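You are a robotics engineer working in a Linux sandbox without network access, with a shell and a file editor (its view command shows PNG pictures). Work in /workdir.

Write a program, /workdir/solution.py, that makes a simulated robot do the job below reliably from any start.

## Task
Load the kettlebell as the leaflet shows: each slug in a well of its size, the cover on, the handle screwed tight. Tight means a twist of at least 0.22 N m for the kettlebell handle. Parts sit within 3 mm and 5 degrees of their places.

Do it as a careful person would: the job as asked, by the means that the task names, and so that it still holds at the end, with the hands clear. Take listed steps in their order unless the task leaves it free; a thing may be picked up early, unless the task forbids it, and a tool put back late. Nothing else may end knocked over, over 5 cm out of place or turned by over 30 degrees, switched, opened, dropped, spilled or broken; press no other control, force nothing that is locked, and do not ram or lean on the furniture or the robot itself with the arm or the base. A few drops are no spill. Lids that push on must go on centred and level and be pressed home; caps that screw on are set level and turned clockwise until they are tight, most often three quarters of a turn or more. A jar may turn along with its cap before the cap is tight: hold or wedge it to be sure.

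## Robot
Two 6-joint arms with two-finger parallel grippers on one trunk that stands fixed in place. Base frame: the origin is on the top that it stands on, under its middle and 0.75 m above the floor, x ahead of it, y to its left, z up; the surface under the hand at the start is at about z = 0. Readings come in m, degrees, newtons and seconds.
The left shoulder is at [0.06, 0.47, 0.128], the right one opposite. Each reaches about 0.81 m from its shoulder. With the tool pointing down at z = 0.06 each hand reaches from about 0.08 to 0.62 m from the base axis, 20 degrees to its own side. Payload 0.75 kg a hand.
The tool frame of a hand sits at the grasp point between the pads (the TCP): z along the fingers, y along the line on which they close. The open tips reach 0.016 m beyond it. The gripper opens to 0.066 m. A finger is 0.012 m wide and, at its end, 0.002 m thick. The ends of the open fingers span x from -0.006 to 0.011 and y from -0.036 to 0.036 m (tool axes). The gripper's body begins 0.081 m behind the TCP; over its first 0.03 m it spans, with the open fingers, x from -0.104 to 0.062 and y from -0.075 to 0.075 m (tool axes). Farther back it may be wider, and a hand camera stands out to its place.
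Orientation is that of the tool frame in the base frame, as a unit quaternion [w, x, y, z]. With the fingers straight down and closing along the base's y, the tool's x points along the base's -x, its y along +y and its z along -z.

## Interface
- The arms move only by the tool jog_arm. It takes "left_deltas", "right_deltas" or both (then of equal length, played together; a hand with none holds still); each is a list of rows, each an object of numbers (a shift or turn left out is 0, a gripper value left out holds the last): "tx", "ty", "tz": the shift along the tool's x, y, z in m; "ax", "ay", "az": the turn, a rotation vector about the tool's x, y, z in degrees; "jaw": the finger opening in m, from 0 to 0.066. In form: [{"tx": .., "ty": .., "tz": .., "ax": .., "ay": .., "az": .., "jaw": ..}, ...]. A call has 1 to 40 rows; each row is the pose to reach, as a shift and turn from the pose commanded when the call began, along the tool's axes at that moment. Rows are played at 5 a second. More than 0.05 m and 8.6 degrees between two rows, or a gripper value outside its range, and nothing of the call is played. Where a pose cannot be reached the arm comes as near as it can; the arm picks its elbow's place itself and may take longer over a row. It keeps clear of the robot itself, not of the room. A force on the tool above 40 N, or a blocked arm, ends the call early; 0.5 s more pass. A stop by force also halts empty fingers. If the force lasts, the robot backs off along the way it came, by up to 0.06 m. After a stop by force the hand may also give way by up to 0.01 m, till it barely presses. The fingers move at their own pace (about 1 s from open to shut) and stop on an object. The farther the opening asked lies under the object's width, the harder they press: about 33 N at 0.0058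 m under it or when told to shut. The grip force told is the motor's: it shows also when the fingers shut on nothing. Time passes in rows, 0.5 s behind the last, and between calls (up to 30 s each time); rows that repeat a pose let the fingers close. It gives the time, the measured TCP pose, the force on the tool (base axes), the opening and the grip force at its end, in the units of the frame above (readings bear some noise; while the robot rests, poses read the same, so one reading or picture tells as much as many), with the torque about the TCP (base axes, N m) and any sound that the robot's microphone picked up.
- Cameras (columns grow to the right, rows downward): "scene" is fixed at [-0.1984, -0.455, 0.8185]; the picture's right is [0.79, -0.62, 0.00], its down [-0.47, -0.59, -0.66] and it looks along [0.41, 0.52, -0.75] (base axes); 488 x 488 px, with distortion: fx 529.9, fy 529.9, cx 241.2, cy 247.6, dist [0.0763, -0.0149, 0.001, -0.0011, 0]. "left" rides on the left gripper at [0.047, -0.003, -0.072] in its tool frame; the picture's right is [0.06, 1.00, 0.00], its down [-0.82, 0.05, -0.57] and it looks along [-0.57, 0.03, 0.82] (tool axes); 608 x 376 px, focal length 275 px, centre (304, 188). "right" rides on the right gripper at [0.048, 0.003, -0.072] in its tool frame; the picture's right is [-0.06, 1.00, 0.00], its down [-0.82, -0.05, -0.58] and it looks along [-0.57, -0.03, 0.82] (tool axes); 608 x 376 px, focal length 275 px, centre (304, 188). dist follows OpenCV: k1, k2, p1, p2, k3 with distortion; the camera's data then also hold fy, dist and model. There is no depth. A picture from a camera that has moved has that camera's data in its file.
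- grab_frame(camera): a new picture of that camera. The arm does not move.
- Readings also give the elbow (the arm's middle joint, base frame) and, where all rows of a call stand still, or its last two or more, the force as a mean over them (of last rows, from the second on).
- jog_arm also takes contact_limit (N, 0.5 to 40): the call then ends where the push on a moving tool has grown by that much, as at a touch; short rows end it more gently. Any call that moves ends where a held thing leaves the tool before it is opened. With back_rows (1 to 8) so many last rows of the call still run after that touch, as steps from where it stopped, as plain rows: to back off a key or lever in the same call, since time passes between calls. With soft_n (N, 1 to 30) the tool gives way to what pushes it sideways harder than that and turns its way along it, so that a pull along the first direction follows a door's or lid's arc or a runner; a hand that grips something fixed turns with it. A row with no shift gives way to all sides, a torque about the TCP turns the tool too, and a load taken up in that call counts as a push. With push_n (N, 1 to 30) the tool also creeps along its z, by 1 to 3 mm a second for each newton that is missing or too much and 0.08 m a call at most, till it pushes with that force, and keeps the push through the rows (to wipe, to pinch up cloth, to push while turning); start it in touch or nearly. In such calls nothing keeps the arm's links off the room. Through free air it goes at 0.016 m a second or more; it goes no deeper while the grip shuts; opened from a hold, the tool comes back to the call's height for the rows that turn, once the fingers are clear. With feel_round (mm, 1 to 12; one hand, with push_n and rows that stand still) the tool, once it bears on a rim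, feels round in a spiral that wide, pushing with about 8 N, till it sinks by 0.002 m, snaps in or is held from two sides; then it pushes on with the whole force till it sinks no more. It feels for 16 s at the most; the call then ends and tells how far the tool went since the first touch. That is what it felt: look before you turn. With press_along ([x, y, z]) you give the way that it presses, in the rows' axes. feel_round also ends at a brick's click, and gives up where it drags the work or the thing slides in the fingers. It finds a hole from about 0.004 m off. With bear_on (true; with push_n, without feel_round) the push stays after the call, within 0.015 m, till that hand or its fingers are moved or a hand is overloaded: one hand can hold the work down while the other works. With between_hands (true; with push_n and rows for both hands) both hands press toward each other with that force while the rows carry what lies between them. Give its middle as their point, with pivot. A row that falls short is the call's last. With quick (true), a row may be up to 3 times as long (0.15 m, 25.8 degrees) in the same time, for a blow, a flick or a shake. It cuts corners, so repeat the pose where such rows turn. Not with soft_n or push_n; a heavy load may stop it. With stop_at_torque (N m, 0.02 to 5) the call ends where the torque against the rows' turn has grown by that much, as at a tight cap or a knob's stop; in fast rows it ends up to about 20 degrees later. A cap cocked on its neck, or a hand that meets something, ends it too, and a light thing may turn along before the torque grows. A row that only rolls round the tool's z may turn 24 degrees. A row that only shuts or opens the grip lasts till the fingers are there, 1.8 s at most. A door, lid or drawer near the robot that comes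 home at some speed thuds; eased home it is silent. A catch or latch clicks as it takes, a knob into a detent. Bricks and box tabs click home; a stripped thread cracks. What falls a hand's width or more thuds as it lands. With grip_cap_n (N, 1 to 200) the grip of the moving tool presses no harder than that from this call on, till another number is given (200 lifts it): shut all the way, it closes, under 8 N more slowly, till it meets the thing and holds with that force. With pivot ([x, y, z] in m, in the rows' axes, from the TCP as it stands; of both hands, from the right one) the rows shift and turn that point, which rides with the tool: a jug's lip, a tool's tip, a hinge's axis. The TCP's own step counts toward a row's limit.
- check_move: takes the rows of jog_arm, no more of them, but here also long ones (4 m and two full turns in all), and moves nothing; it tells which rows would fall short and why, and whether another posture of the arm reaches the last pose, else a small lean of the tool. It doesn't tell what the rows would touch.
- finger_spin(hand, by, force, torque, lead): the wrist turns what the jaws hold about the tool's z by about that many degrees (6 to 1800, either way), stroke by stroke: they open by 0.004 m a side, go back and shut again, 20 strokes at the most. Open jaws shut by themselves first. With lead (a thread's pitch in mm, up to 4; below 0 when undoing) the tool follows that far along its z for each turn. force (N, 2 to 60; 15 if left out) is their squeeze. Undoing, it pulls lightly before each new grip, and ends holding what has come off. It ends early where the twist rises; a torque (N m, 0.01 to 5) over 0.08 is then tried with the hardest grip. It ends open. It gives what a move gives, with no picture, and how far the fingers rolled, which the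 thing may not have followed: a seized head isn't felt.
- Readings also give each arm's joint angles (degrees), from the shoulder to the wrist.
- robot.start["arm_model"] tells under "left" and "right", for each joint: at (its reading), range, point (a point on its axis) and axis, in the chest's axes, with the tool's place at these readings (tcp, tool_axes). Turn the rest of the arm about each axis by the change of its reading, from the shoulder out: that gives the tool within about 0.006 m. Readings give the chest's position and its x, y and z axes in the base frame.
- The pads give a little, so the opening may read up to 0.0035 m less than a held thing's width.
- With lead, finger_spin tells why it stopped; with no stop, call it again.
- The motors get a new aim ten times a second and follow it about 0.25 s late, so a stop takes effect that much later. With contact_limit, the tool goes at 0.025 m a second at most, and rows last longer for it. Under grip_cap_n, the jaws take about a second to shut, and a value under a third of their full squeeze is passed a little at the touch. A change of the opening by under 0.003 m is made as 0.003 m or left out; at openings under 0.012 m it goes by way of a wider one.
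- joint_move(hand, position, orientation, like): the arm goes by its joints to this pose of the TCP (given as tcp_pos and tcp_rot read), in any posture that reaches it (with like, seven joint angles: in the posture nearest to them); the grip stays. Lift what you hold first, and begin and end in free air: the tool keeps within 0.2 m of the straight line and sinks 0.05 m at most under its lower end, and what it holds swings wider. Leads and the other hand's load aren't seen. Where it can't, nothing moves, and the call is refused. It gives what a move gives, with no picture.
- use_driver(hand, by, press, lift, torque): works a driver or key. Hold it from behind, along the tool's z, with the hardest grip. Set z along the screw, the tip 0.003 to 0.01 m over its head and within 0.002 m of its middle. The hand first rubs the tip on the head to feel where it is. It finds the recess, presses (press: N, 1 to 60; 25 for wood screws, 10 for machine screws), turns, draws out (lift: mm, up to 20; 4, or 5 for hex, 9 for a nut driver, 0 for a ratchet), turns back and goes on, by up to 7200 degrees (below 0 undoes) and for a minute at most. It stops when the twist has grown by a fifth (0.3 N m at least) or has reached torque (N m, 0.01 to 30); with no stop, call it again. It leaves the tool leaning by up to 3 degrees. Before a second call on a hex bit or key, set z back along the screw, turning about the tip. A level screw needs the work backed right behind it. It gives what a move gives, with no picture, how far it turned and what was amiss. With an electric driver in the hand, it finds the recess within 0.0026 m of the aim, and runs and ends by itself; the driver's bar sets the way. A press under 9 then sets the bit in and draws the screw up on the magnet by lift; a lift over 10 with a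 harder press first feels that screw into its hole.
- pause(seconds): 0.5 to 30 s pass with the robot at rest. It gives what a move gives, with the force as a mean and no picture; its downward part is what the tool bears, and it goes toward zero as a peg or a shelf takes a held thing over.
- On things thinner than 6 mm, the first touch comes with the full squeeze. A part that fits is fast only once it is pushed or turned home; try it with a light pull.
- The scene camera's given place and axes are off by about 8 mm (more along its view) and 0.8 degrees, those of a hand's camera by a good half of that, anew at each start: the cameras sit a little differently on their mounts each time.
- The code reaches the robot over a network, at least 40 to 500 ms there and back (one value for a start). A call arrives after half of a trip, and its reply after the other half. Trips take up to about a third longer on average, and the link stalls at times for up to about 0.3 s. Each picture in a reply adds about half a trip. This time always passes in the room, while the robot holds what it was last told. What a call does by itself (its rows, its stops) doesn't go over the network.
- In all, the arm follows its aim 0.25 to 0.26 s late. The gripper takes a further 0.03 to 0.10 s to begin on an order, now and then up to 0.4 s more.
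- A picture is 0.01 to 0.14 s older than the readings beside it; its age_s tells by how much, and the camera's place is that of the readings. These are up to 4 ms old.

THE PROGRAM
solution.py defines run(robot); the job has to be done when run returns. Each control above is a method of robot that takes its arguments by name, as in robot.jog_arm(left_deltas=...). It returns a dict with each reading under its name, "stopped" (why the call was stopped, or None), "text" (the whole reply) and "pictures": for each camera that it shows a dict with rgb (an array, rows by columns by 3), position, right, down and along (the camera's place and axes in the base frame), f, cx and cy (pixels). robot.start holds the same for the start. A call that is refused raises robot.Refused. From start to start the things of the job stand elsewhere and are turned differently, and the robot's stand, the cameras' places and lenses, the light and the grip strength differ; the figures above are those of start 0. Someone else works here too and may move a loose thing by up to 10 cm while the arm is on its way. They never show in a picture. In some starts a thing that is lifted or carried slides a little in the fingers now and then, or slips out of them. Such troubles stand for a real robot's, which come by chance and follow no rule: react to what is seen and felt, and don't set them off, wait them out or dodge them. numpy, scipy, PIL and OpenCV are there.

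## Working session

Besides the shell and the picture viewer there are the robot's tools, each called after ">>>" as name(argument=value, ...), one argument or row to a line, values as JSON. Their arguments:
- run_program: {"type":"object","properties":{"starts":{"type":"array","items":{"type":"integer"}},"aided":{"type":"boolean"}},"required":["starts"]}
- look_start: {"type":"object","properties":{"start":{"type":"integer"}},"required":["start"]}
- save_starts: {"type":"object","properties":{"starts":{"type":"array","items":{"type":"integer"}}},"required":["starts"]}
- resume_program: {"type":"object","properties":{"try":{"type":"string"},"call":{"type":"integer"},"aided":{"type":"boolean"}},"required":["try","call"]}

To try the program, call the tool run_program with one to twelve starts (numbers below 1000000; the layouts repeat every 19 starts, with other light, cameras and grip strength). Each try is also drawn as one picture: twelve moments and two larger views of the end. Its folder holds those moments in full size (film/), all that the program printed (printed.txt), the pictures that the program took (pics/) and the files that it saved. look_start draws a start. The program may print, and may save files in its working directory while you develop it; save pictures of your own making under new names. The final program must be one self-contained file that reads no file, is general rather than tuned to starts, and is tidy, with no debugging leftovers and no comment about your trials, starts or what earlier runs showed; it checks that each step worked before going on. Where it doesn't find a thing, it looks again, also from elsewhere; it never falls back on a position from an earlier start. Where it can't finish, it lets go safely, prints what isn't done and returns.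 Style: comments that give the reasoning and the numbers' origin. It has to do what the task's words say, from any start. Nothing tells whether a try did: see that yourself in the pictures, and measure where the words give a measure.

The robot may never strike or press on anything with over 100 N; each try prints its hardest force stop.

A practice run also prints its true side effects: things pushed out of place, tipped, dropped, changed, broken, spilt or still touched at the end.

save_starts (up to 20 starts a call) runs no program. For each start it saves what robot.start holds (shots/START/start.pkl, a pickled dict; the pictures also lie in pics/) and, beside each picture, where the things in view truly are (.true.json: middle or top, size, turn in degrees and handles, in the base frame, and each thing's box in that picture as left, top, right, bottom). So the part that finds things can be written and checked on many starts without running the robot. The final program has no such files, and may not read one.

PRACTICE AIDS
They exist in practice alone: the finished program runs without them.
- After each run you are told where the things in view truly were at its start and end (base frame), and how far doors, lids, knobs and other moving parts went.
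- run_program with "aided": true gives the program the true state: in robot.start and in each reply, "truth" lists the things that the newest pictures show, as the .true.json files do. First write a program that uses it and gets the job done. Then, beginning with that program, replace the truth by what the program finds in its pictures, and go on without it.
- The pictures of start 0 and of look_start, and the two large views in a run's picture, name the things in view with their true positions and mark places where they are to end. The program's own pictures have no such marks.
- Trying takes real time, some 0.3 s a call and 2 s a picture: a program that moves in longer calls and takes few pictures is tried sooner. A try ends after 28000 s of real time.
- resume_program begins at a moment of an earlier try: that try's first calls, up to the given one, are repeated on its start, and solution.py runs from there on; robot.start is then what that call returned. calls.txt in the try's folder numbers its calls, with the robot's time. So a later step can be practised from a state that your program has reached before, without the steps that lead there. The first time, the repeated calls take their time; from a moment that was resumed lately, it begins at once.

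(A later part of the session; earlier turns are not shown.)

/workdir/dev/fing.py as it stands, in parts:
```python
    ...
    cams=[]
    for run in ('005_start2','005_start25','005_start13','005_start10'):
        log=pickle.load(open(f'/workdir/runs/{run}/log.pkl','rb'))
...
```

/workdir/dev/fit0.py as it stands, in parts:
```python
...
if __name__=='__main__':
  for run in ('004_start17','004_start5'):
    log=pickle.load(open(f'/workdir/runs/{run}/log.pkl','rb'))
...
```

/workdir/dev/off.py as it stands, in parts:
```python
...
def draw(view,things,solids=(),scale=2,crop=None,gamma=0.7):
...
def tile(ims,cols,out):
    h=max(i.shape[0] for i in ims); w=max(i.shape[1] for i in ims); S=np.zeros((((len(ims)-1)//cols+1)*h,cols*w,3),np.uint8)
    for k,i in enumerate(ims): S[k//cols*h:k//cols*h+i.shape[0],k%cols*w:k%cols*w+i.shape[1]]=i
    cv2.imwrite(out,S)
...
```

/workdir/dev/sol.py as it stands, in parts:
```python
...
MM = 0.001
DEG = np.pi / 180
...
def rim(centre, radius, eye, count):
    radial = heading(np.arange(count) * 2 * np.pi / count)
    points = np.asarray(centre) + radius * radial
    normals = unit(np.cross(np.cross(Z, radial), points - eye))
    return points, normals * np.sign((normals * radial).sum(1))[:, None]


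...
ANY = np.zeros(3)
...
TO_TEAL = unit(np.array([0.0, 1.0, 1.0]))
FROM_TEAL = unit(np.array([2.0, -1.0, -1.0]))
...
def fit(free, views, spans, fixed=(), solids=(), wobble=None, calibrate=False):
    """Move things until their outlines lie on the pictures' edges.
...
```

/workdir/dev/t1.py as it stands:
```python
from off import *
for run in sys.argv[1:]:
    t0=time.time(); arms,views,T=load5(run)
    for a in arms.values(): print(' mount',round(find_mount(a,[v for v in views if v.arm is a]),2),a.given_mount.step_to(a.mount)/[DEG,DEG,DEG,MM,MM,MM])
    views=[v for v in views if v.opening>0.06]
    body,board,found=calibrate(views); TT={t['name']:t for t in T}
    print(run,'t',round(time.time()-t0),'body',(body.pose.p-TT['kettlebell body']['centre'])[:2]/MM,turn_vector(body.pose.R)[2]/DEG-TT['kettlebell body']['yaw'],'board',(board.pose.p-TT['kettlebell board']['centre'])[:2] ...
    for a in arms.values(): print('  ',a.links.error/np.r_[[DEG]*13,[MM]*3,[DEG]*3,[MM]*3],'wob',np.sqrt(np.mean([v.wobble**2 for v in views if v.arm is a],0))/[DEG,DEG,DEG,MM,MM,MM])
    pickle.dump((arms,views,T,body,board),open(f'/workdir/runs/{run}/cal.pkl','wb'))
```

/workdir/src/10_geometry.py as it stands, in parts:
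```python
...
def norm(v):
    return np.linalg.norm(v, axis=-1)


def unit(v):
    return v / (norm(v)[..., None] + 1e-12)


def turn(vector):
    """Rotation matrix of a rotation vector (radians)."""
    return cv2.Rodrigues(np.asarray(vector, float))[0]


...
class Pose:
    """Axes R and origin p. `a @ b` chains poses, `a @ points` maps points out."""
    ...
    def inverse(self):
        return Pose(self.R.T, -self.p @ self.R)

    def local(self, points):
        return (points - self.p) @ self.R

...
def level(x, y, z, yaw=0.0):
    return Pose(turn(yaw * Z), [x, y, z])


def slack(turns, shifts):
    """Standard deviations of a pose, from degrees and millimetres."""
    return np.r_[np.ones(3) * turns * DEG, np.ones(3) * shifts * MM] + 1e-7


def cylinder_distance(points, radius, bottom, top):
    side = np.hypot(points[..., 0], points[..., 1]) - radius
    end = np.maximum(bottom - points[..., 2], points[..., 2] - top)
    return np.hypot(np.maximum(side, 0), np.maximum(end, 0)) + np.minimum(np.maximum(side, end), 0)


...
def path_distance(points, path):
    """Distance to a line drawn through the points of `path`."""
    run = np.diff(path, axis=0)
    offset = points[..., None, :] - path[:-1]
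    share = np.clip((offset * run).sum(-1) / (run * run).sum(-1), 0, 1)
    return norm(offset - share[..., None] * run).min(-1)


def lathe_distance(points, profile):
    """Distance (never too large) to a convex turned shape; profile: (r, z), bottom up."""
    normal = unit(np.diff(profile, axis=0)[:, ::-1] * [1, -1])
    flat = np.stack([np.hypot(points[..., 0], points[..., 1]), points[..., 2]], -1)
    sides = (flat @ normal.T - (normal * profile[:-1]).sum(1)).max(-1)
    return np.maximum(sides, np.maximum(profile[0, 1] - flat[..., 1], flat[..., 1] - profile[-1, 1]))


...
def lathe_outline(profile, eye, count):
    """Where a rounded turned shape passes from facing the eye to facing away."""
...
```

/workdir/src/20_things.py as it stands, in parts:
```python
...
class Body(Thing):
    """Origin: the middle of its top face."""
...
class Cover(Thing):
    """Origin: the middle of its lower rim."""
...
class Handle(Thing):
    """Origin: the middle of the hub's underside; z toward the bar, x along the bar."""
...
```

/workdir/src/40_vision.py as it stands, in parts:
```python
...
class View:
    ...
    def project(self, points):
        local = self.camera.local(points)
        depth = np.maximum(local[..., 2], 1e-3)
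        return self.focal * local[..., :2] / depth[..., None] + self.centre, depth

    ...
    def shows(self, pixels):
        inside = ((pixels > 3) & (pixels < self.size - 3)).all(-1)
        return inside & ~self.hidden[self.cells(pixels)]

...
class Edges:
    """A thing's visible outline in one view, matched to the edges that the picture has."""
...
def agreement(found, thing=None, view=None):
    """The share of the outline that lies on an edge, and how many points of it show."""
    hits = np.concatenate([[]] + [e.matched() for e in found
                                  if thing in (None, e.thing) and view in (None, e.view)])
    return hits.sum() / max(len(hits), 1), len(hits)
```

```bash
cd /workdir/dev; cat > t2.py <<'E'
from off import *
def init(T,body):
    TT={t['name']:t for t in T}; b=TT['kettlebell body']
    G=body.pose@level(*b['centre'][:2],Body.HEIGHT,b['yaw']*DEG).inverse()
    c=TT['kettlebell cover']; cover=Cover(G@level(*(np.array(c['centre'])-0.023*Z)))
    h=TT['kettlebell handle']; handle=Handle(G@level(*(np.array(h['centre'])-0.062*Z),h['yaw']*DEG))
    return cover,handle,c['tilt'],h['tilt'],G
if __name__=='__main__':
    ims=[]
    for run in ('004_start17','005_start13','005_start2'):
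        arms,views,T,body,board=pickle.load(open(f'/workdir/runs/{run}/cal.pkl','rb'))
        cover,handle,ct,ht,G=init(T,body)
        for t in ([cover,body] if ct==0 else [])+[handle]:
            vs=sorted(views,key=lambda v:-len(Edges(t,v,[body],2).local)/norm(v.camera.p-t.pose.p))
            ims+=[draw(v,[t],[body],scale=2,crop=440,gamma=0.6) for v in vs[:2 if t is not cover else 4:1]]
    tile(ims,4,'/workdir/v/a.png')
E
python3 t2.py
```

```text
(no output)
```

View /workdir/v/a.png

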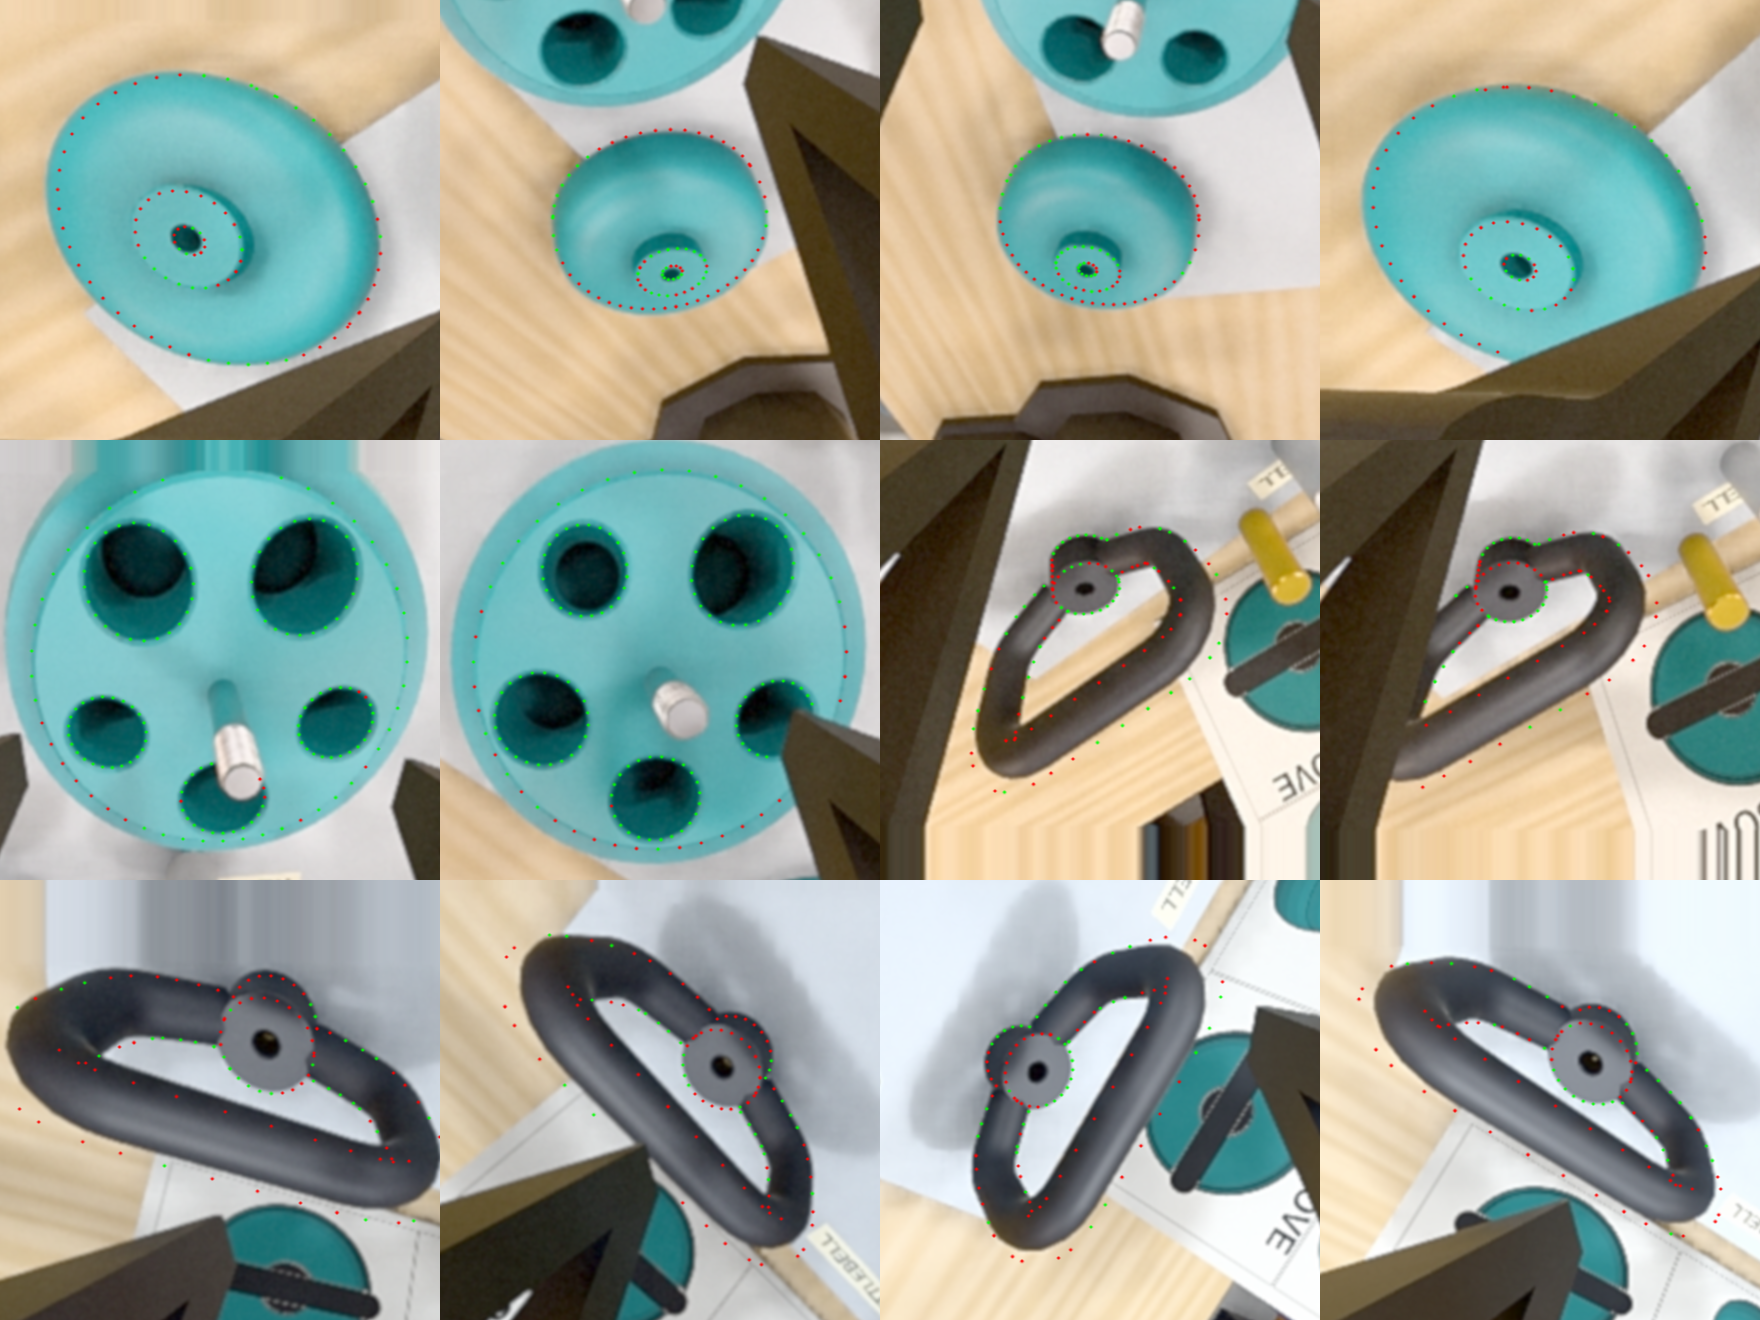

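```bash
cd /workdir/dev; sed -i "s/'board',(board.pose.p-TT\['kettlebell board'\]\['centre'\])\[:2\]\/MM,//" t1.py; export OMP_NUM_THREADS=1 OPENBLAS_NUM_THREADS=1; python3 t1.py 004_start3 >/dev/null & python3 t1.py 004_start5 > /dev/null; wait
cat > t3.py <<'E'
from off import *
from t2 import init
from scipy.optimize import least_squares
RUNS=('004_start17','004_start5','004_start3','005_start13','005_start2','005_start25','005_start10')
D=[pickle.load(open(f'/workdir/runs/{r}/cal.pkl','rb')) for r in RUNS]
def rays(e,ok,span=0.02):
    v=e.view; d=unit(np.c_[(e.found[ok]-v.centre)/v.focal,np.ones(ok.sum())])@v.camera.R.T
    P=e.thing.pose@e.local[ok]; s=((P-v.camera.p)*d).sum(1)
    return e.thing.pose.local(v.camera.p+(s[:,None]+np.linspace(-span,span,41))[...,None]*d[:,None])
def smooth(c,n=4):
    from scipy.interpolate import CubicSpline
    return CubicSpline(np.arange(len(c)),c)(np.linspace(0,len(c)-1,(len(c)-1)*n+1))
which=sys.argv[1]
if which=='handle':
    Handle.HALF_LOOP=np.array([[20,15],[35,18],[48,25],[58,42],[66,62],[69,80],[65,96],[52,105],[30,106],[0,106]])*MM; Handle.HUB_TOP=0.028
    H=[]
    for (arms,views,T,body,board),run in zip(D,RUNS):
        cover,handle,ct,ht,G=init(T,body); t={x['name']:x for x in T}['kettlebell handle']
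        vs=[v for v in views if v.shows(v.project(handle.pose.p[None])[0])[0] and norm(v.camera.p-handle.pose.p)<0.36]
        best=None
        for sg in ([1] if ht==0 else [1,-1]):
            R=turn(t['yaw']*DEG*Z)@turn(sg*ht*DEG*X); h=Handle(G@Pose(R,t['centre']-R@[0,0,0.062]))
            f=fit({h:slack([3,3,3] if ht else [.1,.1,2],[5,5,5] if ht else [2,2,0.1])},vs,(10,6,4),solids=[body]); a=agreement(f)[0]
            if best is None or a>best[0]: best=(a,h)
        H.append((best[1],vs,body,ht)); print(run,ht,len(vs),best[0])
    for it,span in enumerate((6,4,3,2,2)):
        L=[];HB=[]
        for h,vs,body,ht in H:
            for e in fit({h:slack([3,3,3] if ht else [.1,.1,2],[5,5,5] if ht else [2,2,0.05])},vs,(span,),solids=[body]):
                ok=e.strength>10
                if ok.any(): L.append(rays(e,ok,0.012)[:,::2])
        L=np.vstack(L); L[...,0]=np.abs(L[...,0]); L=L[::2]; c0=Handle.HALF_LOOP.copy()
        tan=unit(np.gradient(c0,axis=0)); nr=tan[:,::-1]*[1,-1]; nr[-1]=[0,1]
        def setp(v): return c0+nr*v[:len(c0),None]*MM
        def res(v):
            loop=np.insert(setp(v),1,0,axis=1); a=(path_distance(L,loop)-v[-3]*MM).min(1); b=cylinder_distance(L,v[-2]*MM,0,v[-1]*MM).min(1)
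            return np.minimum(a,b)/MM
        s=least_squares(res,np.r_[np.zeros(len(c0)),Handle.TUBE/MM,Handle.HUB_RADIUS/MM,Handle.HUB_TOP/MM],loss='cauchy',f_scale=span/5,max_nfev=6,diff_step=None)
        Handle.HALF_LOOP=setp(s.x); Handle.TUBE,Handle.HUB_RADIUS,Handle.HUB_TOP=s.x[-3:]*MM; print(np.median(np.abs(s.fun)),s.x[-3:])
    print(np.round(Handle.HALF_LOOP/MM,1).tolist()); ims=[]
    for h,vs,body,ht in H:
        print(ht,h.pose.p/MM,h.pose.tilt/DEG)
        vs=sorted(vs,key=lambda v:-len(Edges(h,v,[body],2).local)/norm(v.camera.p-h.pose.p)); ims+=[draw(v,[h],[body],scale=2,crop=440,gamma=0.6) for v in vs[:1]]
    tile(ims,4,'/workdir/v/a.png')
else:
    Cover.PROFILE=np.array([[63.5,0],[64,6],[63.5,14],[61.5,22],[57,29],[50,34],[40,36],[20,36.5]])*MM
    C=[]
    for (arms,views,T,body,board),run in zip(D,RUNS):
        cover,handle,ct,ht,G=init(T,body)
        if ct==0: C.append((cover,[v for v in views if v.shows(v.project(cover.pose.p[None])[0])[0]],body))
    def polyd(P,prof):
        f=np.stack([np.hypot(P[...,0],P[...,1]),0*P[...,0],P[...,2]],-1); pp=np.insert(np.vstack([[0,prof[0,1]],prof,[0,prof[-1,1]]]),1,0,axis=1)
        return path_distance(f,pp)*np.sign(lathe_distance(P,prof))
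    class Bowl(Body):
        def edges(self,eye,view): return [(lathe_outline(Body.PROFILE,eye,48),FROM_TEAL),(rim(Body.PROFILE[-1,1]*Z,Body.PROFILE[-1,0],eye,48),FROM_TEAL)]
    for cls,items in ((Cover,C),(Body,[(Bowl(d[3].pose),d[1][::2],d[3]) for d in D])):
      for span in (6,4,3,2):
        L=[]
        for c,vs,body in items:
            for e in (fit({c:slack([.05,.05,0],[2,2,0.05])},vs,(span,),solids=[body]) if cls is Cover else [Edges(c,v,(),span) for v in vs]):
                ok=(e.strength>10)&(norm(e.local[:,:2])>0.03)
                if ok.any(): L.append(rays(e,ok,0.02)[:,::2])
        L=np.vstack(L); c0=cls.PROFILE.copy(); nr=unit(np.gradient(c0,axis=0))[:,::-1]*[1,-1]
        if cls is Cover: nr[0]=[1,0]
        s=least_squares(lambda v:np.r_[polyd(L,c0+nr*v[:,None]*MM).min(1)/MM,v*0.5],np.zeros(len(c0)),loss='cauchy',f_scale=span/5,max_nfev=8)
        cls.PROFILE=c0+nr*s.x[:,None]*MM
      print(np.median(np.abs(s.fun)),np.round(cls.PROFILE/MM,1).tolist())
    for span in (3,2):
      for name,r0,z0 in (('bore',5.5,46),('boss',19,46)):
        class Ring(Cover):
            def edges(self,eye,view): return [(rim(z0*MM*Z,r0*MM,eye,24),TO_TEAL if name=='bore' else ANY)]
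        L=np.vstack([rays(e,e.strength>4)[:,[0,-1]] for c,vs,b in C for e in [Edges(Ring(c.pose),v,(),span) for v in vs] if (e.strength>4).any()])
        def res(v):
            s=(v[1]*MM-L[:,0,2])/(L[:,1,2]-L[:,0,2]); return norm((L[:,0]+s[:,None]*(L[:,1]-L[:,0]))[:,:2])/MM-v[0]
        s=least_squares(res,[r0,z0],loss='cauchy',f_scale=0.4); print(name,s.x,np.median(np.abs(s.fun)))
E
python3 t3.py handle > /tmp/a.txt 2>&1 & python3 t3.py cover; wait; cat /tmp/a.txt
```

```text
0.07529240546496486 [[64.5, 0.0], [62.5, 6.0], [63.1, 13.9], [62.0, 22.2], [57.2, 29.3], [49.4, 32.5], [40.0, 36.0], [20.0, 36.5]]
0.053757209568371836 [[40.0, -73.5], [49.8, -64.7], [62.1, -57.7], [66.4, -43.8], [68.0, -30.1], [63.8, -22.3], [66.7, -14.1], [64.1, -5.0]]
bore [ 5.23 46.22] 0.22980889797667992
boss [19.46 44.95] 0.31609698292603383
bore [ 5.23 46.22] 0.22980889797667992
boss [19.41 45.06] 0.30719621161166444
004_start17 0 11 0.4726507713884993
004_start5 0 9 0.4637223974763407
004_start3 94 0 0.0
005_start13 0 6 0.42578125
005_start2 0 7 0.42366412213740456
005_start25 82 1 0.39361702127659576
005_start10 96 0 0.0
0.35574695241676313 [11.46 20.79 27.17]
0.19788216140477227 [11.58 20.85 27.13]
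0.17199278523839961 [11.61 20.86 27.06]
0.16747551178229128 [11.62 20.88 27.  ]
0.15244067725995752 [11.62 20.89 26.94]
[[19.7, 15.3], [33.3, 22.8], [45.0, 27.9], [59.4, 41.3], [62.8, 62.8], [65.8, 79.9], [62.0, 94.0], [52.0, 104.8], [30.1, 108.8], [0.0, 107.5]]
0 [ 349.   -185.06   12.24] 0.05964123063369557
0 [ 378.72 -186.83   12.18] 0.20085623321209775
94 [ 282.83 -281.14   34.32] 94.00000000023267
0 [ 303.85 -173.34   12.28] 0.15182793114706156
0 [ 441.88 -142.08   12.14] 0.048182421474765216
82 [ 386.26 -265.93   19.96] 82.76037638359497
96 [ 359.59 -209.16   35.48] 95.99999999945133
```

View /workdir/v/a.png

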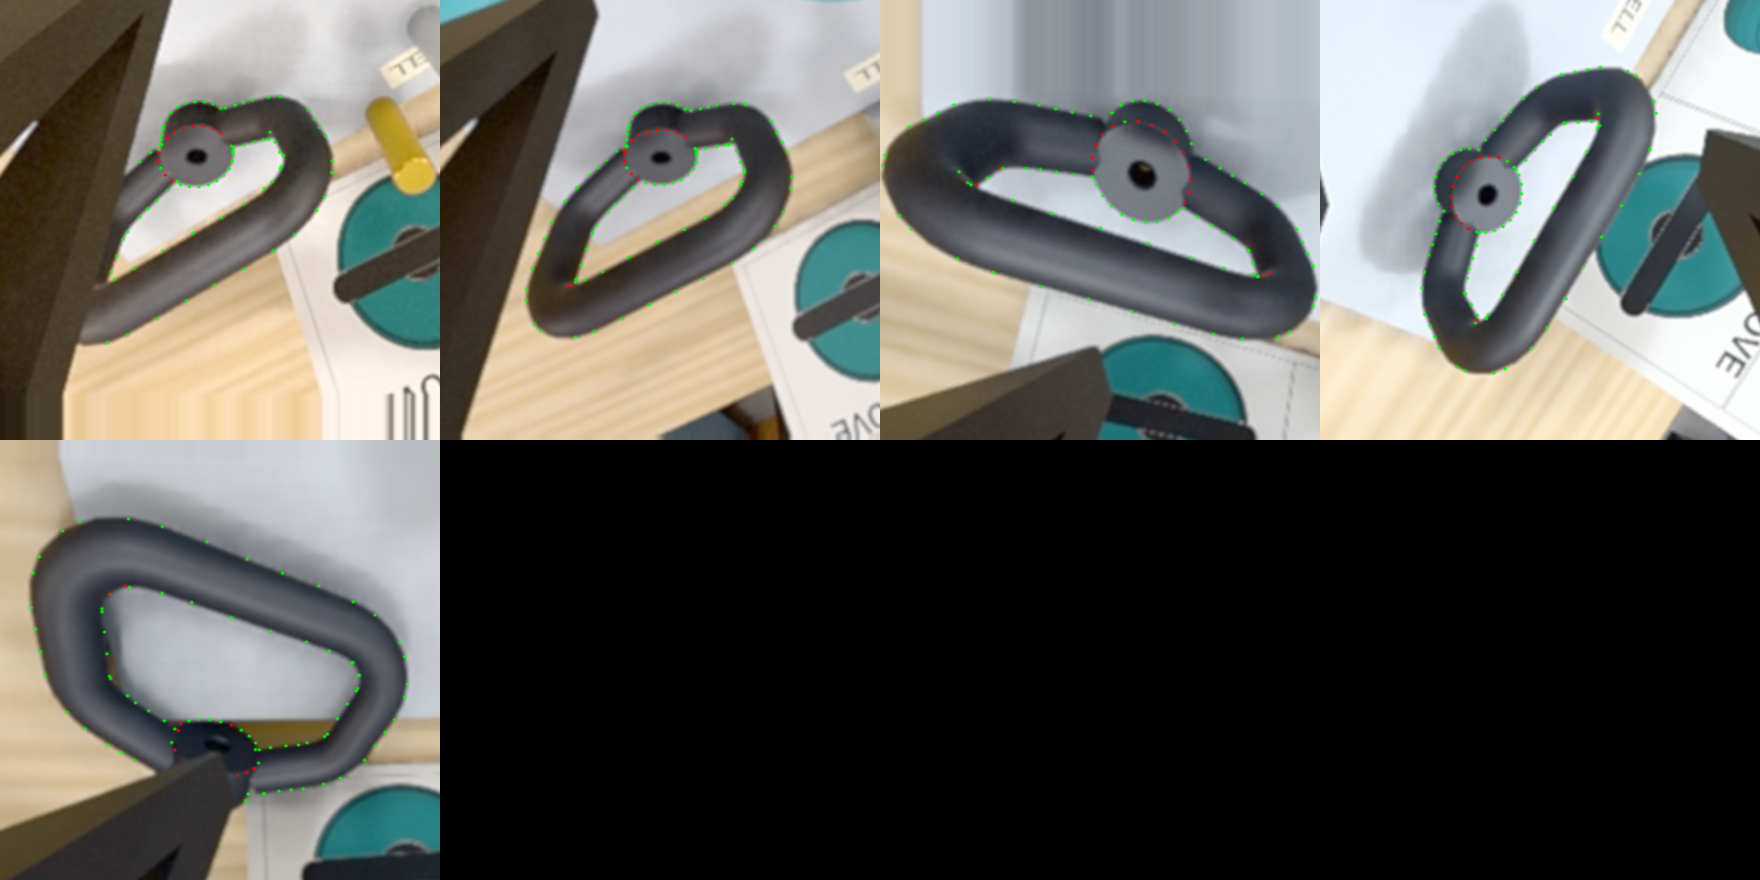

